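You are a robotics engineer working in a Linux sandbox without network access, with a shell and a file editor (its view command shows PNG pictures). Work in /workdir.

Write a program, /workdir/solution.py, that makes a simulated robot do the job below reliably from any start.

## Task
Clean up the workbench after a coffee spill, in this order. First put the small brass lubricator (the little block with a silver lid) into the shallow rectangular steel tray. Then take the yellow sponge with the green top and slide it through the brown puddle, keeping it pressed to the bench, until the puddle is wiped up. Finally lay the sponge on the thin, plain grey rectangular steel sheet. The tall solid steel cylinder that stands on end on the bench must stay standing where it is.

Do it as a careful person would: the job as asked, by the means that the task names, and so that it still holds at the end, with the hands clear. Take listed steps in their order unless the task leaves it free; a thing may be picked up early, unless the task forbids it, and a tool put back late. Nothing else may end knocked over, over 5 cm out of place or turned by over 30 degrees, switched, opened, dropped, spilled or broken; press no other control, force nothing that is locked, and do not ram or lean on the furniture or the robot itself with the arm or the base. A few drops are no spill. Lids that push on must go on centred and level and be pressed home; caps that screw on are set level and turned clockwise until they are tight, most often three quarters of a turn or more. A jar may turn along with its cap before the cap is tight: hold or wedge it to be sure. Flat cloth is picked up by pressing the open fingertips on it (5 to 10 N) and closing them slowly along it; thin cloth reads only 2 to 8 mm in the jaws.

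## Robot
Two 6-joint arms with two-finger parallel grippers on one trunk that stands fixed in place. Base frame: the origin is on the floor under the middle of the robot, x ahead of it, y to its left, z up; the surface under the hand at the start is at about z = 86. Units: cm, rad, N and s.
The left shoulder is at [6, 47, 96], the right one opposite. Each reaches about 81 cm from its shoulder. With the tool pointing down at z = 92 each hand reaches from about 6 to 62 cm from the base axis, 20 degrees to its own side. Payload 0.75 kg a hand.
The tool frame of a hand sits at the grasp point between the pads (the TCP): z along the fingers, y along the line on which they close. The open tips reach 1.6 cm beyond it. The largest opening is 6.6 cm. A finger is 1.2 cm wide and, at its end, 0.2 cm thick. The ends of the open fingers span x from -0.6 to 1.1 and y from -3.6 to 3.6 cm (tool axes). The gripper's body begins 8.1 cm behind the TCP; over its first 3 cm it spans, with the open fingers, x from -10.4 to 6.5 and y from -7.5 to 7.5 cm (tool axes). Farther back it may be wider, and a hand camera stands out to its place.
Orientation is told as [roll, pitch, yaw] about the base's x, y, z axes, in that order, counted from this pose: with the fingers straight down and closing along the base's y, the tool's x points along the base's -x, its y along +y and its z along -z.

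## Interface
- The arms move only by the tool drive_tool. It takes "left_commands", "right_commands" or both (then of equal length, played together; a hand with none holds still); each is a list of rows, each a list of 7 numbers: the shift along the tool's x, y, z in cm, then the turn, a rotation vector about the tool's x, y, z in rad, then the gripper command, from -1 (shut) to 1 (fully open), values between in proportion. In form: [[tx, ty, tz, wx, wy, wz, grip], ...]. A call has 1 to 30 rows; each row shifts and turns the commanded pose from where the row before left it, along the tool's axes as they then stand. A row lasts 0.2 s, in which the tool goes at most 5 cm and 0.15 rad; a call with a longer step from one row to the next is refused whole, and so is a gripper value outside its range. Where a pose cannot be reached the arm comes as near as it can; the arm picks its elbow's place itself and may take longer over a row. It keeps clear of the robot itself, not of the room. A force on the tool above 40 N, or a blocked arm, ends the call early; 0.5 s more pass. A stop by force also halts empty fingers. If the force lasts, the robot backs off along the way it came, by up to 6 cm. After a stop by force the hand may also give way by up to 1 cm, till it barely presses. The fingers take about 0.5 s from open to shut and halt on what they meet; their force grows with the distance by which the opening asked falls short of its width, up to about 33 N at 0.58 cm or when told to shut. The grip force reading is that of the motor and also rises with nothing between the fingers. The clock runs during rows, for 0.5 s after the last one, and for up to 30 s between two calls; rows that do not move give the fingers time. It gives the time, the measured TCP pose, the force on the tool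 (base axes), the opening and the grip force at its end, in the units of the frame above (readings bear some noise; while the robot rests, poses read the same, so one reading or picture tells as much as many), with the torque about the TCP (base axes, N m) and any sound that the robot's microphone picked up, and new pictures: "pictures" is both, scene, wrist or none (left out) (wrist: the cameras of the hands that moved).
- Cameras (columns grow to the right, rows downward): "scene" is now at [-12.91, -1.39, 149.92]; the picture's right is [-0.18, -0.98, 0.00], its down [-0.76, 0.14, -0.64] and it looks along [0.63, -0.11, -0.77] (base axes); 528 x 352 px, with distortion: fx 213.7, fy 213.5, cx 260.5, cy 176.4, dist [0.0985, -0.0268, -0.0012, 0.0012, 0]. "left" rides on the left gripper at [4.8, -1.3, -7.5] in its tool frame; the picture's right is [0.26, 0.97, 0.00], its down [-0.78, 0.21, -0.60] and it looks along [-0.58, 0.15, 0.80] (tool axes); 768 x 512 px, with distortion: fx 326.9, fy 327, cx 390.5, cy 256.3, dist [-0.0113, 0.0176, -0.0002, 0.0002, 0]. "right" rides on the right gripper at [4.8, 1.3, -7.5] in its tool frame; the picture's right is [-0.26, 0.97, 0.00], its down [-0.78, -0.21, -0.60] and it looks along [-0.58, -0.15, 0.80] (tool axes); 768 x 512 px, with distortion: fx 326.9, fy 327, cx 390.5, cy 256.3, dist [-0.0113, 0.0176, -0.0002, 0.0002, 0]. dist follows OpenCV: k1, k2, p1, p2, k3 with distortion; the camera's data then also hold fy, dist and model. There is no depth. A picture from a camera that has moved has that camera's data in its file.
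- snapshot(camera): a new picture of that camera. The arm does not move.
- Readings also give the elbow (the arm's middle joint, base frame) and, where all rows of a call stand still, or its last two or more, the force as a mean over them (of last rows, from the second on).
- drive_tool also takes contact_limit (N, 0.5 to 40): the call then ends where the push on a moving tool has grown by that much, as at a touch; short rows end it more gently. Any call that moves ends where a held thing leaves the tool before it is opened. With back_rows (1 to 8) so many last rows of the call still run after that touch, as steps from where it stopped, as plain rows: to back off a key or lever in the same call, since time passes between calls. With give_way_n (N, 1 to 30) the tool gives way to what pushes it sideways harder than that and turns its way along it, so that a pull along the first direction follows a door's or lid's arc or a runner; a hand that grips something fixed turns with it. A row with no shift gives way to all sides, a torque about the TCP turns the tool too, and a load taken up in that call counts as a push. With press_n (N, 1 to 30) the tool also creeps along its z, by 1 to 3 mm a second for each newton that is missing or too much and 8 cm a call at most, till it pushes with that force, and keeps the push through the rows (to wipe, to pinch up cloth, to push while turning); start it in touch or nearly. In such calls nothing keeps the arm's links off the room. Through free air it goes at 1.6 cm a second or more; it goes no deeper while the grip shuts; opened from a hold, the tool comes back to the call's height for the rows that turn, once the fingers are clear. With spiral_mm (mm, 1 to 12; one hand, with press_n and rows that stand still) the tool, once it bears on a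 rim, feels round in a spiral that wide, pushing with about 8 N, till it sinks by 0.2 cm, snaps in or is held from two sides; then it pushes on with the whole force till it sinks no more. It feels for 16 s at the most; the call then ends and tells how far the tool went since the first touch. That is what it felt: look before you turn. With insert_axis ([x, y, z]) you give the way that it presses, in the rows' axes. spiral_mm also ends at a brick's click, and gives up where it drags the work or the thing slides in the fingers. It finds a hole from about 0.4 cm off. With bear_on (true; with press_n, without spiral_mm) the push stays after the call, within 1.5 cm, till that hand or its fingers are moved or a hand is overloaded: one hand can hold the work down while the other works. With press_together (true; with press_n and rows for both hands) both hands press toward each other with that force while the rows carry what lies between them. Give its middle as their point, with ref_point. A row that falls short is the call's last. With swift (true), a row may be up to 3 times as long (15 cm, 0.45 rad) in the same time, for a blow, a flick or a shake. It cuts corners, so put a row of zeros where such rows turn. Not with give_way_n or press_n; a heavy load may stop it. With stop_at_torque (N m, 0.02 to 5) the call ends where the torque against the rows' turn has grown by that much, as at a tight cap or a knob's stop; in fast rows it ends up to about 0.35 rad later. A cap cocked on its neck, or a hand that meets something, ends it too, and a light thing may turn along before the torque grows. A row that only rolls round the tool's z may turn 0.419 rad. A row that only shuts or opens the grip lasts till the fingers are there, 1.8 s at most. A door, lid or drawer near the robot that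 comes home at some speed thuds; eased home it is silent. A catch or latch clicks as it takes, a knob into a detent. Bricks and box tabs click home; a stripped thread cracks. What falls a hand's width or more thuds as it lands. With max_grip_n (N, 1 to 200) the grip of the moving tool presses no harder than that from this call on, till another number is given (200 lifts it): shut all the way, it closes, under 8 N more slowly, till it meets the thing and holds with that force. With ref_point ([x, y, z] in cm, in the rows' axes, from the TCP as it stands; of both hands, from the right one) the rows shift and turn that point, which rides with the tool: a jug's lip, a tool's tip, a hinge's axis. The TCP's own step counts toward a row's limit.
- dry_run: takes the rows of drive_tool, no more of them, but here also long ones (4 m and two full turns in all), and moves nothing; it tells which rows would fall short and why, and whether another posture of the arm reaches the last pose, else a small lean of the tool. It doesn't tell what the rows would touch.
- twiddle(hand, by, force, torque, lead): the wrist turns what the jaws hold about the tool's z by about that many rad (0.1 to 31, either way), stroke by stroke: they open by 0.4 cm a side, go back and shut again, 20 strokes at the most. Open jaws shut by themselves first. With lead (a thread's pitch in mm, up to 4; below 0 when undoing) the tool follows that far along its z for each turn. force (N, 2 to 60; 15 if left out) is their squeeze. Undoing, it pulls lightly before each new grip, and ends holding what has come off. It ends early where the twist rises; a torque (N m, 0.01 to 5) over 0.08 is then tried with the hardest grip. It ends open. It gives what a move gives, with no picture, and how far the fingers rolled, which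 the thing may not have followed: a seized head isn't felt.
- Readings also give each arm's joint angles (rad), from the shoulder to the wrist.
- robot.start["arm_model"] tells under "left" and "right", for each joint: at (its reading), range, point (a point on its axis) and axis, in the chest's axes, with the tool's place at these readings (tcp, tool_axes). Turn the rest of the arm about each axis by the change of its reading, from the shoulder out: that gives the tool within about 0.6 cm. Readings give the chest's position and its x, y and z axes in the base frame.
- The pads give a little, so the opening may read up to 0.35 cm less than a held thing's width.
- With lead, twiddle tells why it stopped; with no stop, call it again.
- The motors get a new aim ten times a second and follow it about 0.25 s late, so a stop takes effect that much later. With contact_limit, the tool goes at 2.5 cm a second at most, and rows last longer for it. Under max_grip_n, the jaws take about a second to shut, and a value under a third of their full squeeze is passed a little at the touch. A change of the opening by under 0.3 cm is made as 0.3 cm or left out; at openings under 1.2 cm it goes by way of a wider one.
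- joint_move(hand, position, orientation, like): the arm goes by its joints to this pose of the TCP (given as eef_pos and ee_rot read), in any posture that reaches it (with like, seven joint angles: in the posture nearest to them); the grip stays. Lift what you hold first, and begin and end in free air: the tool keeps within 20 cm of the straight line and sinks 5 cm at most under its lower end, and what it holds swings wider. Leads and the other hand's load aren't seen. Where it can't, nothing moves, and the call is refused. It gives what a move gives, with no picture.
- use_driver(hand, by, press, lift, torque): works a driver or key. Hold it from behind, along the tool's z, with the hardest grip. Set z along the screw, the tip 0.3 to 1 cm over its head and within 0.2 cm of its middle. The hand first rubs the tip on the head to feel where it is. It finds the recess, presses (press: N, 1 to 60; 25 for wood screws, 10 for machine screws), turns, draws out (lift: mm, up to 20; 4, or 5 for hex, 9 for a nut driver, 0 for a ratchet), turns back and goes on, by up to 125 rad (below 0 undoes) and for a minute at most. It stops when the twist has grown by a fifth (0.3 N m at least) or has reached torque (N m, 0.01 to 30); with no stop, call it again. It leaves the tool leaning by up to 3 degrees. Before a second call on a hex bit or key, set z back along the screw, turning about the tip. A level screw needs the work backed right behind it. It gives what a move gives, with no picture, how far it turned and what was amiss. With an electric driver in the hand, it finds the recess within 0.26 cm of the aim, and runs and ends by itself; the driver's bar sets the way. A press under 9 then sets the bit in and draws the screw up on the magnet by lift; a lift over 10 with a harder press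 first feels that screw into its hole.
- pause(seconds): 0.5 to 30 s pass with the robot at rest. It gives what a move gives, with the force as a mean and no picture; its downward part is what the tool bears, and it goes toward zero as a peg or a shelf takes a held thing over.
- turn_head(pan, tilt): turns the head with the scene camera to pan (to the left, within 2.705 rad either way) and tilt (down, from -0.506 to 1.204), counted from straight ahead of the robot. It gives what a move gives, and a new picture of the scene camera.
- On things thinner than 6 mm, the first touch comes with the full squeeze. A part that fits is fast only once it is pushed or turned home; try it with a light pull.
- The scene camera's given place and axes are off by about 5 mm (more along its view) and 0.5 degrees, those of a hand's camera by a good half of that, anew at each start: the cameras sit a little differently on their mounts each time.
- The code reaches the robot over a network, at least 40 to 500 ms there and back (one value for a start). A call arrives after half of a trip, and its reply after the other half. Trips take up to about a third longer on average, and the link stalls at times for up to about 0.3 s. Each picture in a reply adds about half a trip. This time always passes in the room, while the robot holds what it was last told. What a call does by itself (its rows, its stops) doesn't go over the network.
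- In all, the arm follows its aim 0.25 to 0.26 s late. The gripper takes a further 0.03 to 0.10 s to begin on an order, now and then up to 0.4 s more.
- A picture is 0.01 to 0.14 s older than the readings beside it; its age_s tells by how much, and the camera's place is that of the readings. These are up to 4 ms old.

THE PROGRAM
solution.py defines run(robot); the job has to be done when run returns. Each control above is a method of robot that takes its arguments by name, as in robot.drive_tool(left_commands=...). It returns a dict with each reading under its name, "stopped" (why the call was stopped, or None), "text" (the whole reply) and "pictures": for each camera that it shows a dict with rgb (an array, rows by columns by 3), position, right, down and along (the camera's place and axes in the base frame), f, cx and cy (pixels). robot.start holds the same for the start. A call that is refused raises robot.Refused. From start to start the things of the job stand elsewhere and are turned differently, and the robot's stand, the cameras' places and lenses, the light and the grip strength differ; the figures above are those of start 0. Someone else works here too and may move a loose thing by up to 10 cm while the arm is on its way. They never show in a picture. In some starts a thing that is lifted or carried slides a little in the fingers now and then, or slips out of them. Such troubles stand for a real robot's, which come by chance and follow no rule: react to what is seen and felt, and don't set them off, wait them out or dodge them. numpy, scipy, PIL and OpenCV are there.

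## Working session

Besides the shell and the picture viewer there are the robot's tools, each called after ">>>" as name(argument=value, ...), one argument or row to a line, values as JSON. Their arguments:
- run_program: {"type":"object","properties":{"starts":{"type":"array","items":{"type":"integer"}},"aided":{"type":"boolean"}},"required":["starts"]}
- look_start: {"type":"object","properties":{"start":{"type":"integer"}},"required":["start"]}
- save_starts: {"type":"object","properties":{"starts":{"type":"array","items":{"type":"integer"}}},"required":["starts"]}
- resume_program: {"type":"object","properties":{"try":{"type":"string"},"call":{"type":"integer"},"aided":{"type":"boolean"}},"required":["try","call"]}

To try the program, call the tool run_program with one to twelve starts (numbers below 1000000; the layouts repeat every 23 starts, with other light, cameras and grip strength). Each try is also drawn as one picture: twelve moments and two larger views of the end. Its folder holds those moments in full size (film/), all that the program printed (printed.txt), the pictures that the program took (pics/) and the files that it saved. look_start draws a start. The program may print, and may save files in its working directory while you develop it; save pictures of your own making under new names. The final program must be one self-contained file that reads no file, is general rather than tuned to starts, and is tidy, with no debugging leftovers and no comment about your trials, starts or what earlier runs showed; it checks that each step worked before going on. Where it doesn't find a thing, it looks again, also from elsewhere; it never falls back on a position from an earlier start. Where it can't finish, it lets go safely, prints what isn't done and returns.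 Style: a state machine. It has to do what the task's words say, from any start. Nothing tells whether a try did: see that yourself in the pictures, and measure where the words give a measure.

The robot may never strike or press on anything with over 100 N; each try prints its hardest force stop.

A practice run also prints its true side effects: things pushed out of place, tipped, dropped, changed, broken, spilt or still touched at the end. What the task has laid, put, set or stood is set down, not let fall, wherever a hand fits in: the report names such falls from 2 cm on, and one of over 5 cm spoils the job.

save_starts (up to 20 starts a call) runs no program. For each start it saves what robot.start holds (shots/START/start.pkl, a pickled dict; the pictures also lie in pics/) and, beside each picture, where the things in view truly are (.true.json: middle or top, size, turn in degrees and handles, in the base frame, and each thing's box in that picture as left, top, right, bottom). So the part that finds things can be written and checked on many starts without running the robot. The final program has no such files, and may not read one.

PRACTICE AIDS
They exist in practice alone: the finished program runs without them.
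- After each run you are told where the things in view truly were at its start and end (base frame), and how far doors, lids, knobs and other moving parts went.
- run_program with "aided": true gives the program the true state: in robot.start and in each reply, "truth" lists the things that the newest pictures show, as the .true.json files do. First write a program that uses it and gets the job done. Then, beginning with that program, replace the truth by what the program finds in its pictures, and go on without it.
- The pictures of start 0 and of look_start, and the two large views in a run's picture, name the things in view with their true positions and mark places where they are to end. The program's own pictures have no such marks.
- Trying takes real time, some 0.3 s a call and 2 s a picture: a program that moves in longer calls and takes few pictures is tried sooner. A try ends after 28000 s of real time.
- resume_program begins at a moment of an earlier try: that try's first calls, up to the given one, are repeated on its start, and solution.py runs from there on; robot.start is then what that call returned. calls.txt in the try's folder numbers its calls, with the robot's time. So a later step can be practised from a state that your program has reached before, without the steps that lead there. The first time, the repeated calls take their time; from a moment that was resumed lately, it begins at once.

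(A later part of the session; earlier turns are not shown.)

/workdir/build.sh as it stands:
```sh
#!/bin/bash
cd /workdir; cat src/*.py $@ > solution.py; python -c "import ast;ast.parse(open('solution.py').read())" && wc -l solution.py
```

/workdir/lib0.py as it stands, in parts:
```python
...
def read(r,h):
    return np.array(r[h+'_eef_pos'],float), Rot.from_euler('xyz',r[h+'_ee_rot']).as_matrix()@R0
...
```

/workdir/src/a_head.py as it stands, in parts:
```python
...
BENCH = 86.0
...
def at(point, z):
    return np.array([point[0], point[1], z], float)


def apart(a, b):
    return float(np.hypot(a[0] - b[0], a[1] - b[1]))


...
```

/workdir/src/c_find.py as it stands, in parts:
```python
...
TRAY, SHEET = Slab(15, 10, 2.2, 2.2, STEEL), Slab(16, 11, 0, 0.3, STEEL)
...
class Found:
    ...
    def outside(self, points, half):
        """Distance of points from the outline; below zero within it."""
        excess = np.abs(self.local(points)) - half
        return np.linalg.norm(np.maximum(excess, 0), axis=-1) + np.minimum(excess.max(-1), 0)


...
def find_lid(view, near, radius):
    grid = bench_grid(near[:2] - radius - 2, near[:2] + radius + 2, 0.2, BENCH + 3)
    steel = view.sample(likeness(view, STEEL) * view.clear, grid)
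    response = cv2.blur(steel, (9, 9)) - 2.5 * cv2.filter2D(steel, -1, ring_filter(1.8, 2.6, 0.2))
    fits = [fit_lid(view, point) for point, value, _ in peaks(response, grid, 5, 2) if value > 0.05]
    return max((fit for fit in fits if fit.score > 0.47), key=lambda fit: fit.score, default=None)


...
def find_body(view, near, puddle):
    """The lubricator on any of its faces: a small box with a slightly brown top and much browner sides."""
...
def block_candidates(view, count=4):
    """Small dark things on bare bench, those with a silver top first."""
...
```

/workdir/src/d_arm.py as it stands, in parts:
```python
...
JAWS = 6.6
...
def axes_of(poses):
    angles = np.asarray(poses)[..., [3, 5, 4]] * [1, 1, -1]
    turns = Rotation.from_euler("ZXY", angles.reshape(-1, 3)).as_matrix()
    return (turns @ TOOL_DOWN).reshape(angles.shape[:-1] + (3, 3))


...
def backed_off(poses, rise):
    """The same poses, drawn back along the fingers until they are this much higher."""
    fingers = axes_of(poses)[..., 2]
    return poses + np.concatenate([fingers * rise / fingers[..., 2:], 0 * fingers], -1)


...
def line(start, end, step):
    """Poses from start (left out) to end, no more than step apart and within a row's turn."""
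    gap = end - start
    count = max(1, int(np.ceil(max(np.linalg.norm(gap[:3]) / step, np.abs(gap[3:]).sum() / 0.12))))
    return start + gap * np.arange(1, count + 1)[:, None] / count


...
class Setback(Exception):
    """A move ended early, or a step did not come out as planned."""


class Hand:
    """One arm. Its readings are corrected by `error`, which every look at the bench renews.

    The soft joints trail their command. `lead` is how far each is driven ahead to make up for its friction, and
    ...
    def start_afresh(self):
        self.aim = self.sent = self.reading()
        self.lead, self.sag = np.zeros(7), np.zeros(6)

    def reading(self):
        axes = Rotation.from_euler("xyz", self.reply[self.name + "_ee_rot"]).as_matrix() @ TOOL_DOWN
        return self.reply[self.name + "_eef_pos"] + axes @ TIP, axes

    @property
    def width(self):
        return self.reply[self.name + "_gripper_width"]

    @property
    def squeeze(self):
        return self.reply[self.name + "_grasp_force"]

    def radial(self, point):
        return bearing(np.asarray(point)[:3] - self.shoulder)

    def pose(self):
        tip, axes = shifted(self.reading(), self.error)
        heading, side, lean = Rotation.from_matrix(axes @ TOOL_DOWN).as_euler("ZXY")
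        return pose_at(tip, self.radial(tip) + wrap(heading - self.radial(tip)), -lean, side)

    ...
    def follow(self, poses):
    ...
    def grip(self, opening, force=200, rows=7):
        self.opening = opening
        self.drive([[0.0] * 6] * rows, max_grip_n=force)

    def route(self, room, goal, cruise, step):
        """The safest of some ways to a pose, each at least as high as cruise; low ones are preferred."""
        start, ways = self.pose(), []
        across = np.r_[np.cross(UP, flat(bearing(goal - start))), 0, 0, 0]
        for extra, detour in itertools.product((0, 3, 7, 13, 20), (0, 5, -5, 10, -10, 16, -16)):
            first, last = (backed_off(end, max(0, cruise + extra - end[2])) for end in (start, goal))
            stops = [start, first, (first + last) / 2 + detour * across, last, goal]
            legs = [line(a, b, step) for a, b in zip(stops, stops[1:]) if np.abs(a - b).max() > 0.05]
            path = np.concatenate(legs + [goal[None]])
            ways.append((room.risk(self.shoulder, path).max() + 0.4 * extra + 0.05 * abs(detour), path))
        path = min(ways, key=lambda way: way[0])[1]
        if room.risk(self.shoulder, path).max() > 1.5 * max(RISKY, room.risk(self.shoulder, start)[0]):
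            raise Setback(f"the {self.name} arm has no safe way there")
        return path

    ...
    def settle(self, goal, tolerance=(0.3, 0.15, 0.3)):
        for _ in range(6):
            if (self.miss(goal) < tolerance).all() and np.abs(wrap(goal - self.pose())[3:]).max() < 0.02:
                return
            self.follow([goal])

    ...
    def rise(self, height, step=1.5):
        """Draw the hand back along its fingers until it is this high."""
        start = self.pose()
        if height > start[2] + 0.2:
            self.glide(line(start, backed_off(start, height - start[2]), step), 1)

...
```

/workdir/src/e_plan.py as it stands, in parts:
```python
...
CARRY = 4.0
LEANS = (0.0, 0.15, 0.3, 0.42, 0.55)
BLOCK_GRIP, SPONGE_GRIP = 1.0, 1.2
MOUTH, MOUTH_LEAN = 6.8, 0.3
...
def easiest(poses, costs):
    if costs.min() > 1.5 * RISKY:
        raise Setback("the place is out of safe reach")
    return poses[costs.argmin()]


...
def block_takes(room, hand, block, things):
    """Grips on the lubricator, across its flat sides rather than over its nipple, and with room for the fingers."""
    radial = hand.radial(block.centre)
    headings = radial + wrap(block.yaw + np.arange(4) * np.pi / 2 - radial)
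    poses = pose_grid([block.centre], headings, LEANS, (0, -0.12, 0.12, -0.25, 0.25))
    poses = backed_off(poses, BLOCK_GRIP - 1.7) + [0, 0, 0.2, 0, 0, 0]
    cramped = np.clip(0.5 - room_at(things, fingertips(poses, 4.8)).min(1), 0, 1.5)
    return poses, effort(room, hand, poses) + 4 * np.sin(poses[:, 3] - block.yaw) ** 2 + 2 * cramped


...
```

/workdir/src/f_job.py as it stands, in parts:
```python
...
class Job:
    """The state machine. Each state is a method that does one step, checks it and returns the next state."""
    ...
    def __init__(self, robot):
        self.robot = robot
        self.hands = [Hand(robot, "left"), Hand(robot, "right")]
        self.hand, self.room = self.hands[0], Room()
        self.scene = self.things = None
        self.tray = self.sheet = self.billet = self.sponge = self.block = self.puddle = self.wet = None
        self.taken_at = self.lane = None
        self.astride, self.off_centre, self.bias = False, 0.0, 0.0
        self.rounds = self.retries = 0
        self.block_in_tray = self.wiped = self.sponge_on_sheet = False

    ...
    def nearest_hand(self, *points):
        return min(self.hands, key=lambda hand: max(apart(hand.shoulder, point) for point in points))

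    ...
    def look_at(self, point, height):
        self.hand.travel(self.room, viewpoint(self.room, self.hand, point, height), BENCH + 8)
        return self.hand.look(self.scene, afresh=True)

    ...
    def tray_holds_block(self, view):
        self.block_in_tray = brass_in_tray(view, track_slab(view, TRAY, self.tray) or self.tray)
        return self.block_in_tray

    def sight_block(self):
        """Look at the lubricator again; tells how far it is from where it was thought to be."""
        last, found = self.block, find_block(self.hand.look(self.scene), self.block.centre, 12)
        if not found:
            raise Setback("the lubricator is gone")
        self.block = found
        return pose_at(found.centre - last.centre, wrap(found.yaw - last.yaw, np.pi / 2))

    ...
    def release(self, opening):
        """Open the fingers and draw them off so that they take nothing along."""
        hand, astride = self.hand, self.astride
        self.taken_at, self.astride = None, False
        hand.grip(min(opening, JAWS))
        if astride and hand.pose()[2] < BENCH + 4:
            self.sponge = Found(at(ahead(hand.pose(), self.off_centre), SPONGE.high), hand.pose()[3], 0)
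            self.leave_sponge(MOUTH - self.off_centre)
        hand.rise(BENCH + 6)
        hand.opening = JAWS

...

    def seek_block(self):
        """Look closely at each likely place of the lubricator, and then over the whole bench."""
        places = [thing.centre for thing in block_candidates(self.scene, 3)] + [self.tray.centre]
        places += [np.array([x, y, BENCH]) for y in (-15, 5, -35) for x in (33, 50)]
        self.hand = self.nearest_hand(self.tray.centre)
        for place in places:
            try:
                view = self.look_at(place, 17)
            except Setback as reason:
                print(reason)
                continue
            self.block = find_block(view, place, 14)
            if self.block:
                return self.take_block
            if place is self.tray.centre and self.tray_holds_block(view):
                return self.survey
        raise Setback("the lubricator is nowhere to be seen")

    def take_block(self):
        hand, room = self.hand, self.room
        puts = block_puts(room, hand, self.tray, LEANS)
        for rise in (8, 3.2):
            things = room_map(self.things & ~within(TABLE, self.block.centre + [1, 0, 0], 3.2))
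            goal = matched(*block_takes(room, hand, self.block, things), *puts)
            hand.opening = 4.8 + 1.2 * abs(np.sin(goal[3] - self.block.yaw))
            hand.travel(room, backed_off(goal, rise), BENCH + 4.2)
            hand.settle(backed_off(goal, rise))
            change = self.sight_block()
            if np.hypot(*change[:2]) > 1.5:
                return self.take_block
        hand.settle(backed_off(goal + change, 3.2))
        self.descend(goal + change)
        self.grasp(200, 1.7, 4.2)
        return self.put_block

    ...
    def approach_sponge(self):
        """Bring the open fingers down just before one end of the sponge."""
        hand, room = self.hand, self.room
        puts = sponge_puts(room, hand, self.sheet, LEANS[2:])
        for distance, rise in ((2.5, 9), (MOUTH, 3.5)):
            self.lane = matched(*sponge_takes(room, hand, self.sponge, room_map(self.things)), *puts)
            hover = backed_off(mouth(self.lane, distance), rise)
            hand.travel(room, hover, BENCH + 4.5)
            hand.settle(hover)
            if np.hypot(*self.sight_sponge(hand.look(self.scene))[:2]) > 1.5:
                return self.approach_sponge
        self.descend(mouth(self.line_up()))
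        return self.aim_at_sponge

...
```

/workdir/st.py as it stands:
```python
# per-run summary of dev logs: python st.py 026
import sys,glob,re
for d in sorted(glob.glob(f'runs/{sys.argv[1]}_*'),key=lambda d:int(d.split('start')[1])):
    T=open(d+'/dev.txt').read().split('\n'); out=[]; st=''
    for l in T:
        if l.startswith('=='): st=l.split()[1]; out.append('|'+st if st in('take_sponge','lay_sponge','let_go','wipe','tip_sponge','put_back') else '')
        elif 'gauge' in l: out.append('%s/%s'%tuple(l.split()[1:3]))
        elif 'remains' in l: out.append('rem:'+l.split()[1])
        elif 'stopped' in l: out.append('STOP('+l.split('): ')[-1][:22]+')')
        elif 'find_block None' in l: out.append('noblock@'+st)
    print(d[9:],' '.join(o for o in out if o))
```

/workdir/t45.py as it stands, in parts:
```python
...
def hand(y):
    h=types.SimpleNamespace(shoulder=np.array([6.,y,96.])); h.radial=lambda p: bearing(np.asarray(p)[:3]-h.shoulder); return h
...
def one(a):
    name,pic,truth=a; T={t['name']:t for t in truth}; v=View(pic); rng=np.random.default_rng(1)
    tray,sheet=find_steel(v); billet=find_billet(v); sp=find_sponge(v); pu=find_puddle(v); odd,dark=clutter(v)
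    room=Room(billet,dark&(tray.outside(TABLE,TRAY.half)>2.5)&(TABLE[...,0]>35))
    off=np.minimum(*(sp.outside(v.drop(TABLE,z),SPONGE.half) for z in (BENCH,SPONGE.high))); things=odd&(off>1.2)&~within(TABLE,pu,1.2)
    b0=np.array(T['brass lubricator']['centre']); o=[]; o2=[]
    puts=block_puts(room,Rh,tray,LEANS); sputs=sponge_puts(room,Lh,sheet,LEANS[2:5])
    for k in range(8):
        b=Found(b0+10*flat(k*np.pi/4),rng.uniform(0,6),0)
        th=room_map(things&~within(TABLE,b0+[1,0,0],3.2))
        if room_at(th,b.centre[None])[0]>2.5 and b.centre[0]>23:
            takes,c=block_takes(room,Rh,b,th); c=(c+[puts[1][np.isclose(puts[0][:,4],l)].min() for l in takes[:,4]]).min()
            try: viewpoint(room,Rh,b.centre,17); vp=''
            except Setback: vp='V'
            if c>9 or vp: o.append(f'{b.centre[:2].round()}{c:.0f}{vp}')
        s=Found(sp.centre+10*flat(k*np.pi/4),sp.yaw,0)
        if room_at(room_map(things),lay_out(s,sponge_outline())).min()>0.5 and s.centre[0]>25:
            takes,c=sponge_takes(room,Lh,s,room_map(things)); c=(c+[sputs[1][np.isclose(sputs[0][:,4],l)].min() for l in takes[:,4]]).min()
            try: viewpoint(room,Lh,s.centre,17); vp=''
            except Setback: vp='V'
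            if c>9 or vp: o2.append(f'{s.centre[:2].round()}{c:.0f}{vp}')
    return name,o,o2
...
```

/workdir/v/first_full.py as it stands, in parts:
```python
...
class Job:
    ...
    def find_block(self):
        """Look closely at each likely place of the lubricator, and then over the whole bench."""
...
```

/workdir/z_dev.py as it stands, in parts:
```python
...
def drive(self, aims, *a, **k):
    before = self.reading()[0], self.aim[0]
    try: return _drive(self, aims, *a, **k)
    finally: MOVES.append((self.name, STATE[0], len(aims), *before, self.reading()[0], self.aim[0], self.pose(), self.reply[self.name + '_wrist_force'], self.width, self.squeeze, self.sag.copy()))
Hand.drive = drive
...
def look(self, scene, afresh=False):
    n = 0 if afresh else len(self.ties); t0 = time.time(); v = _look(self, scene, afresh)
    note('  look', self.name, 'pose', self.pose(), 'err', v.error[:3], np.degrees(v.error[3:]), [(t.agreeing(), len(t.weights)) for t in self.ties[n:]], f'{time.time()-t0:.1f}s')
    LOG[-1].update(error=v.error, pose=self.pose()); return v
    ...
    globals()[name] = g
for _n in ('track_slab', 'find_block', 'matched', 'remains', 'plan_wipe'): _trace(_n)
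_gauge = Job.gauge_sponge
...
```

```bash
cd /workdir && python - <<'E'
p='src/e_plan.py'; s=open(p).read()
s=s.replace("LEANS = (0.0, 0.15, 0.3, 0.42, 0.55)\n","BLOCK_LEANS, SPONGE_LEANS = (0.0, 0.15, 0.3, 0.42, 0.55, 0.7), (0.3, 0.42, 0.55)\n")
s=s.replace("headings, LEANS, (0,","headings, BLOCK_LEANS, (0,").replace("LEANS[2:]","SPONGE_LEANS")
open(p,'w').write(s)
p='src/f_job.py'; s=open(p).read()
s=s.replace("self.tray, LEANS)","self.tray, BLOCK_LEANS)").replace("LEANS[2:]","SPONGE_LEANS")
s=s.replace("self.taken_at = self.lane = None","self.taken_at = self.left_at = self.lane = None")
s=s.replace('''    def sight_block(self):
        """Look at the lubricator again; tells how far it is from where it was thought to be."""
        last, found = self.block, find_block(self.hand.look(self.scene), self.block.centre, 12)
''','''    def find_block(self, view, near):
        """The lubricator by its lid or, where it may have fallen from the hand and tumbled, by its body."""
        found = find_lid(view, near, 13)
        if not found and self.left_at is not None and apart(near, self.left_at) < 18:
            found = find_body(view, at(near, BENCH + 1.3), self.puddle)
        return found

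    def sight_block(self):
        """Look at the lubricator again; tells how far it is from where it was thought to be."""
        last, found = self.block, self.find_block(self.hand.look(self.scene), self.block.centre)
''')
s=s.replace("        self.taken_at, self.astride = None, False\n","        self.taken_at, self.left_at, self.astride = None, hand.pose(), False\n")
old=s[s.index("    def seek_block(self):"):s.index("    def take_block(self):")]
new='''    def seek_block(self):
        """Look closely at each likely place of the lubricator, and then over the whole bench."""
        places = [thing.centre for thing in block_candidates(self.scene, 3)]
        places += [np.array([x, y, BENCH]) for y in (-15, 5, -35) for x in (33, 50)]
        if self.left_at is not None:
            places = sorted(places, key=lambda place: apart(place, self.left_at) > 18)
            places.insert(1, at(self.left_at, BENCH))
            places.insert(0 if apart(self.left_at, self.tray.centre) < 14 else 2, self.tray.centre)
        self.hand = self.nearest_hand(self.tray.centre)
        for place in places:
            try:
                view = self.look_at(place, 17)
            except OutOfReach:
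                continue
            if place is self.tray.centre and self.tray_holds_block(view):
                return self.survey
            self.block = self.find_block(view, place)
            if self.block:
                return self.take_block
        raise Setback("the lubricator is nowhere to be seen")

'''
s=s.replace(old,new)
s=s.replace("            hand.opening = 4.8 + 1.2 * abs(np.sin(goal[3] - self.block.yaw))\n","""            upright = self.block.face == "top"
            hand.opening = 4.8 + 1.2 * abs(np.sin(goal[3] - self.block.yaw)) if upright else JAWS
""")
open(p,'w').write(s)
p='src/d_arm.py'; s=open(p).read()
s=s.replace('''    """A move ended early, or a step did not come out as planned."""
''','''    """A move ended early, or a step did not come out as planned."""


class OutOfReach(Setback):
    """No safe pose or way was found; nothing has moved."""
''').replace('raise Setback(f"the {self.name} arm has no safe way there")','raise OutOfReach(f"the {self.name} arm has no safe way there")')
s=s.replace('''    @property
    def squeeze(self):
        return self.reply[self.name + "_grasp_force"]

''','')
open(p,'w').write(s)
p='src/e_plan.py'; s=open(p).read()
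s=s.replace('raise Setback("the place is out of safe reach")','raise OutOfReach("the place is out of safe reach")')
open(p,'w').write(s)
p='z_dev.py'; s=open(p).read()
s=s.replace("self.squeeze,","0,").replace("'find_block', 'matched'","'find_lid', 'find_body', 'matched'")
open(p,'w').write(s)
s=open('st.py').read().replace("'find_block None' in l: out.append('noblock@'+st)","'find_lid None' in l: out.append('nolid@'+st)\n        elif 'find_body' in l: out.append('body:'+l.split()[-1])")
open('st.py','w').write(s)
s=open('t45.py').read().replace("tray,LEANS)","tray,BLOCK_LEANS)").replace("LEANS[2:5]","SPONGE_LEANS"); open('t45.py','w').write(s)
E
python t45.py; grep -n 'LEANS' src/*.py | cut -c1-150
```

```text
L5 ['[ 34. -22.]11'] []
L9 ['[48. 12.]24', '[41. 15.]14'] []
L11 ['[ 41. -16.]12'] []
L22 ['[ 37. -22.]11'] []
src/e_plan.py:5:BLOCK_LEANS, SPONGE_LEANS = (0.0, 0.15, 0.3, 0.42, 0.55, 0.7), (0.3, 0.42, 0.55)
src/e_plan.py:47:    poses = pose_grid([block.centre], headings, BLOCK_LEANS, (0, -0.12, 0.12, -0.25, 0.25))
src/e_plan.py:70:    poses = pose_grid([at(sponge.centre, BENCH + SPONGE_GRIP)], headings, SPONGE_LEANS)
src/f_job.py:255:        puts = block_puts(room, hand, self.tray, BLOCK_LEANS)
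src/f_job.py:309:        puts = sponge_puts(room, hand, self.sheet, SPONGE_LEANS)
```

```bash
cd /workdir && python - <<'E'
p='src/f_job.py'; s=open(p).read()
old=s[s.index("        places = [thing.centre for thing in block_candidates"):s.index("        self.hand = self.nearest_hand(self.tray.centre)")]
new='''        places = [thing.centre for thing in block_candidates(self.scene, 3)] + [self.tray.centre]
        if self.left_at is not None:
            places = sorted(places + [at(self.left_at, BENCH)], key=lambda place: apart(place, self.left_at) > 16)
        places += [np.array([x, y, BENCH]) for y in (-15, 5, -35) for x in (33, 50)]
'''
s=s.replace(old,new)
s=s.replace('''            if self.block:
                return self.take_block''','''            if self.block and self.tray.outside(self.block.centre, TRAY.half) > 0:
                return self.take_block''')
open(p,'w').write(s)
E
cat > e_tum2.py <<'E'

# force a tumble of the lubricator in the first two carries, and a sponge on its side once
_put = Job.put_block; COUNT = [0, 0]
def put_block(self):
    if COUNT[0] < 2:
        COUNT[0] += 1; h = self.hand; q = self.taken_at.copy(); q[2] = BENCH + 4.6; q[4] = 0.15 + 0.65 * (COUNT[0] == 1); q[5] = 0.8 * (COUNT[0] == 2)
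        if q[4] > .5: q[2] += 1
        h.rise(BENCH + 5); h.follow(line(h.pose(), q, 2)); h.settle(q); h.grip(JAWS); h.grip(0); h.follow(line(h.pose(), self.taken_at + [0, 0, 5, 0, 0, 0], 2)); raise Setback('forced drop')
    return _put(self)
Job.put_block = put_block
_wipe = Job.wipe
def wipe(self):
    if COUNT[1] < 1:
        COUNT[1] += 1; h = self.hand; q = self.taken_at.copy(); q[2] = BENCH + 5.6; q[4] = 0.1; q[5] = -0.95
        h.rise(BENCH + 6); h.follow(line(h.pose(), q, 2)); h.settle(q); h.grip(JAWS); h.follow(line(q, backed_off(q, 3), 1)); h.follow(line(h.pose(), self.taken_at + [0, 0, 10, 0, 0, 0], 2)); h.grip(0); raise Setback('forced drop')
    return _wipe(self)
Job.wipe = wipe
E
./build.sh z_dev.py e_tum2.py
```

```text
1466 solution.py
```

>>> run_program(
  starts=[58],
  aided=true,
)

```text
start 58: the program ran to its end; ended at 301 s after 214 calls; force stops 0; side effects: none; picture: runs/031_start58/film.png
truly, at the start (base frame, cm): brass lubricator middle [31.5, -2.4, 87.5], turned 71.0 degrees; steel parts tray middle [58.9, -30.0, 87.1], turned -117.0 degrees; sponge middle [28.3, 30.8, 87.6]; steel tender panel middle [53.5, 13.8, 86.1], turned 3.0 degrees; steel billet middle [35.9, -47.9, 93.0], turned -72.0 degrees; sanding block middle [55.5, 29.5, 87.5], turned -2.0 degrees; 15 mm spanner middle [52.0, -4.5, 86.4], turned -88.0 degrees; oily eccentric middle [68.0, 12.0, 86.8], turned -40.0 degrees; sooty clack valve middle [68.4, 21.2, 87.8], turned -60.0 degrees; bronze bush middle [63.0, 38.0, 88.2], slid to 0.0 (shut 0.0, open 1.3); gear with a started bush middle [63.0, 38.0, 87.0], turned -90.0 degrees; new change gear middle [65.0, -10.0, 86.6], turned -90.0 degrees
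truly, at the end (base frame, cm): brass lubricator middle [59.7, -29.1, 87.9], turned -71.0 degrees; steel parts tray middle [58.9, -30.0, 87.1], turned -117.0 degrees; sponge middle [53.3, 13.5, 87.9]; steel tender panel middle [53.5, 13.8, 86.1], turned 3.0 degrees; steel billet middle [35.9, -47.9, 93.0], turned -72.0 degrees; hammer middle [51.5, 66.0, 87.6], turned -88.0 degrees; mesh rig crank middle [61.0, -44.1, 90.0], turned to 0.0 degrees (shut 0.0, open 360.0); sanding block middle [55.5, 29.5, 87.5], turned -2.0 degrees; bronze bush middle [63.0, 47.0, 88.2], slid to 0.0 (shut 0.0, open 1.3); gear with a started bush middle [63.0, 47.0, 87.0], turned -90.0 degrees; bronze bush middle [63.0, 38.0, 88.2], slid to 0.0 (shut 0.0, open 1.3); gear with a started bush middle [63.0, 38.0, 87.0], turned -90.0 degrees; spoke's cross strip middle [63.0, 59.0, 86.4], turned to 0.0 degrees (shut 0.0, open 360.0); spoke with an unset rivet middle [63.0, 59.0, 86.5], turned -85.0 degrees
truly, parts that move: bronze bush slides from 0 (shut) to 13 (open) mm: 0 at the start, 0 to 0 on the way, 0 at the end; spoke's cross strip turns from 0 (shut) to 360 (open) degrees: 0 at the start, 0 to 0 on the way, 0 at the end; mesh rig crank turns from 0 (shut) to 360 (open) degrees: 0 at the start, 0 to 0 on the way, 0 at the end; top tool chest drawer slides from 0 (shut) to 375 (open) mm: 0 at the start, 0 to 0 on the way, 0 at the end; second tool chest drawer slides from 0 (shut) to 375 (open) mm: 0 at the start, 0 to 0 on the way, 0 at the end; pump ram slides from 0 (shut) to 32 (open) mm: 0 at the start, 0 to 0 on the way, 0 at the end; test pump lever turns from 0 (shut) to 40 (open) degrees: -0 at the start, -0 to -0 on the way, -0 at the end; let-off valve turns from 0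 (shut) to 90 (open) degrees: 0 at the start, 0 to 0 on the way, 0 at the end
put_block: the right arm stopped: stopped in row 2 (right hand): the held thing left the tool; the commanded pose is now the measured one
put_block: the right arm stopped: out of reach
wipe: forced drop
sur see_b tak_b let_g sur see_b tak_b put_b sur rev see_s app_s aim_a tak_s let_g sur rev see_s app_s aim_a tak_s aim_a tak_s wip che_w lay_s sur rev let_g
```

```bash
cd /workdir && python st.py 031
```

```text
start58 STOP(the held thing left th) |let_go |take_sponge -0.10/-0.1 0.16/0.5 1.14/2.6 |let_go |take_sponge 0.16/1.0 6.96/1.9 |take_sponge 0.04/-0.3 0.17/2.0 0.27/0.1 |wipe rem:None |lay_sponge 6.48/-0.9 rem:None |let_go
```

```bash
cd /workdir && cat > e_tum2.py <<'E'

# force a tumble of the lubricator, and a sponge on its side
_put = Job.put_block; COUNT = [0, 0]
def put_block(self):
    t = [t for t in self.robot.last['truth'] if t['name'] == 'brass lubricator']
    if COUNT[0] < 3 and self.block.face == 'top':
        h = self.hand; q = self.taken_at.copy(); q[2] = BENCH + 5.2; q[4] = 1.05
        h.rise(BENCH + 5); h.follow(line(h.pose(), q, 2)); COUNT[0] += 1; h.grip(JAWS); h.follow(line(h.pose(), self.taken_at + [0, 0, 7, 0, 0, 0], 2)); h.grip(0); raise Setback('forced drop')
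    return _put(self)
Job.put_block = put_block
_wipe = Job.wipe
def wipe(self):
    if COUNT[1] < 1:
        COUNT[1] += 1; h = self.hand; q = self.taken_at.copy(); q[2] = BENCH + 6.6; q[4] = 0.1; q[5] = -1.3
        h.rise(BENCH + 7); h.follow(line(h.pose(), q, 2)); h.grip(JAWS); h.follow(line(q, q + np.r_[-6 * axes_of(q)[:, 2], 0, 0, 0] + [0, 0, 1, 0, 0, 0], 1)); h.follow(line(h.pose(), h.pose() + [0, 0, 8, 0, 0, 0], 2)); h.follow(line(h.pose(), self.taken_at + [0, 0, 14, 0, 0, 0], 2)); h.grip(0); raise Setback('forced drop')
    return _wipe(self)
Job.wipe = wipe
E
./build.sh z_dev.py e_tum2.py
```

```text
1466 solution.py
```

>>> run_program(
  starts=[12,20],
  aided=true,
)

```text
start 12: the program ran to its end; ended at 682 s after 474 calls; force stops 0; side effects: none; picture: runs/032_start12/film.png
truly, at the start (base frame, cm): brass lubricator middle [31.5, -2.4, 87.5], turned 71.0 degrees; steel parts tray middle [58.9, -30.0, 87.1], turned -117.0 degrees; sponge middle [28.3, 30.8, 87.6]; steel tender panel middle [53.5, 13.8, 86.1], turned 3.0 degrees; steel billet middle [35.9, -47.9, 93.0], turned -72.0 degrees; 15 mm spanner middle [52.0, -4.5, 86.4], turned -88.0 degrees; sanding block middle [55.5, 29.5, 87.5], turned -2.0 degrees; new change gear middle [65.0, -10.0, 86.6], turned -90.0 degrees; top tool chest drawer middle [41.6, -29.0, 66.5], slid to 0.0 (shut 0.0, open 37.5); mesh rig crank middle [61.0, -44.1, 90.0], turned to 0.0 degrees (shut 0.0, open 360.0); oily eccentric middle [68.0, 12.0, 86.8], turned -40.0 degrees
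truly, at the end (base frame, cm): brass lubricator middle [58.9, -29.8, 87.6], turned -14.0 degrees; steel parts tray middle [58.9, -30.0, 87.1], turned -117.0 degrees; sponge middle [40.8, 16.4, 87.6]; steel tender panel middle [54.1, 14.1, 86.1], turned 1.0 degrees; steel billet middle [35.9, -47.9, 93.0], turned -72.0 degrees; hammer middle [51.5, 66.0, 87.6], turned -88.0 degrees; mesh rig crank middle [61.0, -44.1, 90.0], turned to 0.0 degrees (shut 0.0, open 360.0); sanding block middle [55.5, 29.5, 87.5], turned -2.0 degrees; bronze bush middle [63.0, 47.0, 88.2], slid to 0.0 (shut 0.0, open 1.3); gear with a started bush middle [63.0, 47.0, 87.0], turned -90.0 degrees; bronze bush middle [63.0, 38.0, 88.2], slid to 0.0 (shut 0.0, open 1.3); gear with a started bush middle [63.0, 38.0, 87.0], turned -90.0 degrees; spoke's cross strip middle [63.0, 59.0, 86.4], turned to 0.0 degrees (shut 0.0, open 360.0); spoke with an unset rivet middle [63.0, 59.0, 86.5], turned -85.0 degrees
truly, parts that move: top tool chest drawer slides from 0 (shut) to 375 (open) mm: 0 at the start, 0 to 0 on the way, 0 at the end; mesh rig crank turns from 0 (shut) to 360 (open) degrees: 0 at the start, 0 to 0 on the way, 0 at the end; bronze bush slides from 0 (shut) to 13 (open) mm: 0 at the start, 0 to 0 on the way, 0 at the end; spoke's cross strip turns from 0 (shut) to 360 (open) degrees: 0 at the start, 0 to 0 on the way, 0 at the end; second tool chest drawer slides from 0 (shut) to 375 (open) mm: 0 at the start, 0 to 0 on the way, 0 at the end; pump ram slides from 0 (shut) to 32 (open) mm: 0 at the start, 0 to 0 on the way, 0 at the end; test pump lever turns from 0 (shut) to 40 (open) degrees: -0 at the start, -0 to -0 on the way, -0 at the end; let-off valve turns from 0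 (shut) to 90 (open) degrees: 0 at the start, 0 to 0 on the way, 0 at the end
put_block: forced drop
take_block: the lubricator is gone
take_block: the lubricator is gone
wipe: the left arm stopped: out of reach
lay_sponge: the sponge is gone
seek_sponge: the sponge is gone
seek_sponge: the sponge is gone
seek_sponge: the sponge is gone
seek_sponge: the sponge is gone
seek_sponge: the sponge is gone
seek_sponge: the sponge is gone
Not done: the puddle is not wiped up
Not done: the sponge is not on the sheet
sur see_b tak_b let_g sur see_b tak_b let_g sur see_b tak_b let_g sur see_b tak_b put_b sur rev see_s app_s aim_a tak_s aim_a tak_s aim_a tak_s aim_a tak_s aim_a tak_s aim_a tak_s aim_a tak_s wip che_w wip che_w wip che_w wip che_w wip che_w lay_s let_g sur rev see_s let_g sur rev see_s let_g sur rev see_s let_g sur rev see_s let_g sur rev see_s let_g sur rev see_s let_g

start 20: the program ran to its end; ended at 258 s after 193 calls; force stops 0; side effects: none; picture: runs/032_start20/film.png
truly, at the start (base frame, cm): brass lubricator middle [34.8, -16.1, 87.5], turned 120.0 degrees; steel parts tray middle [45.1, -27.0, 87.1], turned -5.0 degrees; sponge middle [38.0, 19.9, 87.6]; steel tender panel middle [55.0, 14.0, 86.1], turned -90.0 degrees; steel billet middle [35.2, -42.2, 93.0], turned -118.0 degrees; 15 mm spanner middle [52.0, -4.5, 86.4], turned -88.0 degrees; sanding block middle [55.5, 29.5, 87.5], turned -2.0 degrees
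truly, at the end (base frame, cm): brass lubricator middle [43.7, -26.6, 87.6], turned 8.0 degrees; steel parts tray middle [45.7, -27.9, 87.1], turned -1.0 degrees; sponge middle [55.0, 15.6, 87.9]; steel tender panel middle [55.0, 14.0, 86.1], turned -90.0 degrees; steel billet middle [35.2, -42.2, 93.0], turned -118.0 degrees; hammer middle [51.5, 66.0, 87.6], turned -88.0 degrees; mesh rig crank middle [61.0, -44.1, 90.0], turned to 0.0 degrees (shut 0.0, open 360.0); sanding block middle [55.5, 29.5, 87.5], turned -2.0 degrees; bronze bush middle [63.0, 47.0, 88.2], slid to 0.0 (shut 0.0, open 1.3); gear with a started bush middle [63.0, 47.0, 87.0], turned -90.0 degrees; bronze bush middle [63.0, 38.0, 88.2], slid to 0.0 (shut 0.0, open 1.3); gear with a started bush middle [63.0, 38.0, 87.0], turned -90.0 degrees; spoke's cross strip middle [63.0, 59.0, 86.4], turned to 0.0 degrees (shut 0.0, open 360.0); spoke with an unset rivet middle [63.0, 59.0, 86.5], turned -85.0 degrees
truly, parts that move: bronze bush slides from 0 (shut) to 13 (open) mm: 0 at the start, 0 to 0 on the way, 0 at the end; spoke's cross strip turns from 0 (shut) to 360 (open) degrees: 0 at the start, 0 to 0 on the way, 0 at the end; mesh rig crank turns from 0 (shut) to 360 (open) degrees: 0 at the start, 0 to 0 on the way, 0 at the end; top tool chest drawer slides from 0 (shut) to 375 (open) mm: 0 at the start, 0 to 0 on the way, 0 at the end; second tool chest drawer slides from 0 (shut) to 375 (open) mm: 0 at the start, 0 to 0 on the way, 0 at the end; pump ram slides from 0 (shut) to 32 (open) mm: 0 at the start, 0 to 0 on the way, 0 at the end; test pump lever turns from 0 (shut) to 40 (open) degrees: -0 at the start, -0 to -0 on the way, -0 at the end; bath timer turns from 0 (shut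) to 180 (open) degrees: 0 at the start, 0 to 0 on the way, 0 at the end
put_block: the right arm stopped: stopped in row 1 (right hand): the held thing left the tool; the commanded pose is now the measured one
put_block: forced drop
take_block: the lubricator is gone
wipe: the left arm stopped: out of reach
sur see_b tak_b let_g sur see_b tak_b let_g sur see_b tak_b let_g sur see_b tak_b put_b sur rev see_s app_s aim_a tak_s wip che_w lay_s sur rev let_g
```

```bash
cd /workdir && python st.py 032
```

```text
start12 |let_go nolid@seek_block body:0.47) nolid@take_block body:None |let_go nolid@seek_block body:0.49) nolid@take_block body:0.47) nolid@take_block body:None |let_go nolid@seek_block body:0.53) nolid@take_block body:0.53) nolid@take_block body:0.5) |take_sponge -0.07/0.6 0.38/3.5 1.30/3.4 4.74/0.9 6.84/0.9 |take_sponge 0.13/-1.6 6.84/-1.5 |take_sponge 0.04/0.6 0.32/3.0 0.67/3.5 4.37/2.0 6.94/0.4 |take_sponge -0.06/0.3 1.13/7.5 6.80/6.8 |take_sponge -0.08/0.1 0.55/-1.6 2.48/4.2 6.23/3.5 |take_sponge 0.20/3.2 6.97/3.9 |take_sponge -0.08/0.1 0.01/0.6 0.15/0.9 |wipe rem:326 |wipe rem:332 |wipe rem:333 |wipe rem:327 |wipe rem:326 |lay_sponge |let_go |let_go |let_go |let_go |let_go |let_go |let_go
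start20 STOP(the held thing left th) |let_go |let_go nolid@seek_block body:0.61) nolid@take_block body:0.54) nolid@take_block body:None |let_go nolid@seek_block body:0.59) nolid@take_block body:0.56) nolid@take_block body:0.54) |take_sponge 0.06/-0.1 0.00/0.1 0.02/1.5 |wipe rem:None |lay_sponge 6.72/-0.2 rem:None |let_go
```

```bash
cd /workdir && python - <<'E'
import pickle
L=[e for e in pickle.load(open('/workdir/runs/032_start12/log.pkl','rb')) if 'pic' in e]
print([(i,e['state'][:6],e['kind'][0]) for i,e in enumerate(L) if e['state'] not in ('take_sponge','aim_at_sponge')])
E
grep -n -A14 '== wipe' runs/032_start12/dev.txt | head -60 | cut -c1-170
```

```text
[(0, 'survey', 's'), (1, 'seek_b', 'r'), (2, 'take_b', 'r'), (3, 'take_b', 'r'), (4, 'survey', 's'), (5, 'seek_b', 'r'), (6, 'take_b', 'r'), (7, 'survey', 's'), (8, 'seek_b', 'r'), (9, 'take_b', 'r'), (10, 'take_b', 'r'), (11, 'survey', 's'), (12, 'seek_b', 'r'), (13, 'take_b', 'r'), (14, 'take_b', 'r'), (15, 'put_bl', 'r'), (16, 'put_bl', 's'), (17, 'put_bl', 'r'), (18, 'survey', 's'), (19, 'seek_s', 'l'), (20, 'approa', 'l'), (21, 'approa', 'l'), (60, 'check_', 's'), (61, 'check_', 's'), (62, 'check_', 's'), (63, 'check_', 's'), (64, 'check_', 's'), (65, 'lay_sp', 'l'), (66, 'survey', 's'), (67, 'seek_s', 'l'), (68, 'survey', 's'), (69, 'seek_s', 'l'), (70, 'survey', 's'), (71, 'seek_s', 'l'), (72, 'survey', 's'), (73, 'seek_s', 'l'), (74, 'survey', 's'), (75, 'seek_s', 'l'), (76, 'survey', 's'), (77, 'seek_s', 'l')]
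316:== wipe #223 t=311
317-   plan_wipe 45
318-  #224 t=313.4 l n=4 p=[29.24 19.97 93.3 ] F=[16.2, -7.4, -5.0] w=6.58 gf=0.2 ([26.8, 20.6, 91.5], 96.2)  
319-  #225 t=314.7 l n=3 p=[25.75 16.16 93.91] F=[13.4, -8.3, -2.5] w=6.58 gf=0.5 ([23.6, 16.7, 91.5], 96.2)  
320-  #226 t=316.1 l n=3 p=[22.16 12.63 94.02] F=[11.2, -10.4, -2.1] w=6.58 gf=0.3 ([20.5, 13.0, 91.2], 95.8)  
321-  #227 t=317.6 l n=4 p=[25.24  9.21 93.47] F=[-7.2, 10.7, -1.4] w=6.58 gf=0.6 ([24.2, 9.3, 90.5], 94.9)  
322-  #228 t=319.0 l n=3 p=[28.25  5.45 93.38] F=[-7.1, 12.7, -0.3] w=6.56 gf=0.3 ([27.7, 5.6, 90.5], 95.2)  
323-  #229 t=320.3 l n=3 p=[31.44  2.07 92.7 ] F=[-6.9, 13.6, -1.3] w=6.56 gf=0.5 ([29.9, 3.7, 90.7], 95.5)  
324-  #230 t=321.5 l n=2 p=[31.56  2.03 93.  ] F=[-4.1, 9.4, -4.7] w=6.56 gf=0.1 ([30.1, 3.8, 90.8], 95.6)  
325-  #231 t=322.6 l n=2 p=[31.63  1.8  92.46] F=[-1.4, 1.2, 4.9] w=6.56 gf=0.2 ([30.1, 3.6, 90.7], 95.5)  
326-  #232 t=323.8 l n=2 p=[31.55  1.55 91.7 ] F=[-1.3, 3.4, 3.5] w=6.56 gf=0.0 ([30.3, 3.3, 90.7], 95.5)  
327-  #233 t=324.9 l n=2 p=[31.84  1.37 91.31] F=[0.4, -0.7, 4.8] w=6.56 gf=0.0 ([30.3, 3.3, 90.7], 95.5)  
328-  #234 t=325.9 l n=1 p=[31.84  1.3  90.57] F=[-1.5, 0.9, 4.3] w=6.56 gf=0.0 ([30.3, 3.3, 90.7], 95.5)  
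329-  #235 t=327.0 l n=2 p=[32.12  0.98 90.18] F=[-6.9, 10.1, 1.3] w=6.56 gf=0.1 ([30.3, 3.3, 90.7], 95.5)  
330-  #236 t=328.2 l n=2 p=[32.07  0.98 89.89] F=[1.0, 0.1, 4.8] w=6.56 gf=0.1 ([30.3, 3.3, 90.7], 95.5)  
--
362:== wipe #265 t=367
363-   plan_wipe 40
364-  #266 t=369.5 l n=4 p=[47.65  9.37 93.27] F=[17.2, -16.8, -0.3] w=6.56 gf=0.0 ([40.9, 16.4, 87.6], 89.2)  
365-  #267 t=370.9 l n=3 p=[42.47  6.36 93.37] F=[13.0, -16.6, -1.2] w=6.56 gf=0.1 ([40.9, 16.4, 87.6], 89.2)  
366-  #268 t=372.2 l n=3 p=[37.75  3.22 93.14] F=[12.3, -18.3, 0.2] w=6.56 gf=0.1 ([40.9, 16.4, 87.6], 89.2)  
367-  #269 t=373.6 l n=3 p=[32.72 -0.11 93.21] F=[-2.8, 6.6, -4.8] w=6.56 gf=0.0 ([40.9, 16.4, 87.6], 89.2)  
368-  #270 t=374.7 l n=2 p=[32.75 -0.16 93.06] F=[-9.0, 15.4, -2.4] w=6.56 gf=0.2 ([40.9, 16.4, 87.6], 89.2)  
369-  #271 t=375.9 l n=2 p=[32.94 -0.52 92.5 ] F=[-7.2, 14.2, -1.6] w=6.56 gf=0.0 ([40.9, 16.4, 87.6], 89.2)  
370-  #272 t=377.0 l n=2 p=[33.18 -0.64 91.74] F=[1.0, -2.5, 5.6] w=6.56 gf=0.0 ([40.9, 16.4, 87.6], 89.2)  
371-  #273 t=378.2 l n=2 p=[33.13 -0.8  91.3 ] F=[0.9, -4.1, 5.1] w=6.56 gf=0.1 ([40.9, 16.4, 87.6], 89.2)  
372-  #274 t=379.3 l n=2 p=[33.28 -0.92 90.68] F=[-7.8, 11.1, 1.1] w=6.56 gf=0.0 ([40.9, 16.4, 87.6], 89.2)  
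373-  #275 t=380.6 l n=2 p=[33.49 -1.02 90.04] F=[-7.8, 13.7, 1.6] w=6.56 gf=0.0 ([40.9, 16.4, 87.6], 89.2)  
374-  #276 t=381.7 l n=2 p=[33.41 -1.26 89.94] F=[-0.4, 1.8, 4.0] w=6.56 gf=0.0 ([40.9, 16.4, 87.6], 89.2)  
375-  #277 t=382.9 l n=2 p=[33.55 -1.25 89.64] F=[1.7, -5.1, 4.8] w=6.56 gf=0.0 ([40.9, 16.4, 87.6], 89.2)  
376-  #278 t=384.0 l n=2 p=[33.42 -1.24 89.23] F=[-3.8, 8.4, 3.2] w=6.56 gf=0.2 ([40.9, 16.4, 87.6], 89.2)  
--
403:== wipe #302 t=418
404-   plan_wipe 43
405-  #303 t=419.9 l n=4 p=[48.32 10.06 93.33] F=[16.5, -15.8, 1.0] w=6.56 gf=0.1 ([40.9, 16.4, 87.6], 89.2)  
406-  #304 t=421.4 l n=3 p=[43.75  7.26 93.27] F=[14.2, -16.4, 0.8] w=6.56 gf=0.0 ([40.9, 16.4, 87.6], 89.2)  
407-  #305 t=422.8 l n=3 p=[39.66  4.32 93.37] F=[13.4, -17.0, 0.4] w=6.56 gf=0.0 ([40.9, 16.4, 87.6], 89.2)  
408-  #306 t=424.1 l n=3 p=[35.52  1.28 93.13] F=[9.9, -14.2, 0.3] w=6.56 gf=0.0 ([40.9, 16.4, 87.6], 89.2)  
409-  #307 t=425.4 l n=3 p=[32.69 -0.59 92.97] F=[-8.1, 16.3, -2.5] w=6.56 gf=0.1 ([40.9, 16.4, 87.6], 89.2)  
410-  #308 t=426.6 l n=2 p=[32.78 -0.93 92.66] F=[-2.6, 5.7, 3.2] w=6.56 gf=0.1 ([40.9, 16.4, 87.6], 89.2)  
411-  #309 t=427.7 l n=2 p=[32.8  -0.73 91.46] F=[1.0, -3.8, 5.9] w=6.56 gf=0.0 ([40.9, 16.4, 87.6], 89.2)  
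412-  #310 t=428.9 l n=2 p=[33.06 -1.11 91.19] F=[-7.8, 15.2, -0.2] w=6.56 gf=0.1 ([40.9, 16.4, 87.6], 89.2)  
413-  #311 t=430.0 l n=2 p=[33.15 -1.37 90.84] F=[-4.9, 9.2, 2.1] w=6.56 gf=0.0 ([40.9, 16.4, 87.6], 89.2)  
414-  #312 t=431.2 l n=2 p=[33.2  -1.38 89.88] F=[-7.2, 12.2, 0.3] w=6.56 gf=0.3 ([40.9, 16.4, 87.6], 89.2)  
415-  #313 t=432.3 l n=2 p=[33.31 -1.48 89.61] F=[-8.4, 14.4, 0.0] w=6.56 gf=0.0 ([40.9, 16.4, 87.6], 89.2)  
416-  #314 t=433.5 l n=2 p=[33.37 -1.58 89.33] F=[-0.4, -1.6, 5.6] w=6.56 gf=0.0 ([40.9, 16.4, 87.6], 89.2)  
417-  #315 t=434.6 l n=2 p=[33.53 -1.81 89.16] F=[-10.6, 15.7, -1.1] w=6.56 gf=0.1 ([40.9, 16.4, 87.6], 89.2)  
--
447:== wipe #342 t=472
448-   plan_wipe 43
449-  #343 t=474.0 l n=4 p=[47.5   9.65 93.3 ] F=[17.0, -15.5, 0.4] w=6.56 gf=0.1 ([40.9, 16.4, 87.6], 89.2)  
450-  #344 t=475.4 l n=3 p=[42.51  6.59 93.42] F=[13.6, -16.2, -0.1] w=6.56 gf=0.0 ([40.9, 16.4, 87.6], 89.2)  
451-  #345 t=476.7 l n=3 p=[37.68  3.02 93.19] F=[11.1, -17.6, 0.1] w=6.56 gf=0.0 ([40.9, 16.4, 87.6], 89.2)  
452-  #346 t=478.1 l n=3 p=[32.71 -0.27 93.25] F=[-6.2, 12.1, -1.7] w=6.56 gf=0.0 ([40.9, 16.4, 87.6], 89.2)  
453-  #347 t=479.2 l n=2 p=[32.74 -0.26 92.96] F=[-8.4, 13.8, -2.1] w=6.56 gf=0.0 ([40.9, 16.4, 87.6], 89.2)  
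454-  #348 t=480.5 l n=2 p=[32.97 -0.41 92.34] F=[-9.1, 14.5, -1.3] w=6.56 gf=0.1 ([40.9, 16.4, 87.6], 89.2)  
455-  #349 t=481.6 l n=2 p=[33.03 -0.56 91.66] F=[-3.7, 5.9, 2.3] w=6.56 gf=0.1 ([40.9, 16.4, 87.6], 89.2)  
456-  #350 t=482.8 l n=2 p=[33.23 -0.92 91.31] F=[-7.5, 13.1, -0.5] w=6.56 gf=0.0 ([40.9, 16.4, 87.6], 89.2)  
457-  #351 t=483.9 l n=2 p=[33.31 -0.92 90.68] F=[1.7, -3.8, 5.5] w=6.56 gf=0.1 ([40.9, 16.4, 87.6], 89.2)  
458-  #352 t=485.1 l n=2 p=[33.33 -0.9  89.78] F=[-4.4, 5.8, 2.8] w=6.56 gf=0.0 ([40.9, 16.4, 87.6], 89.2)  
```

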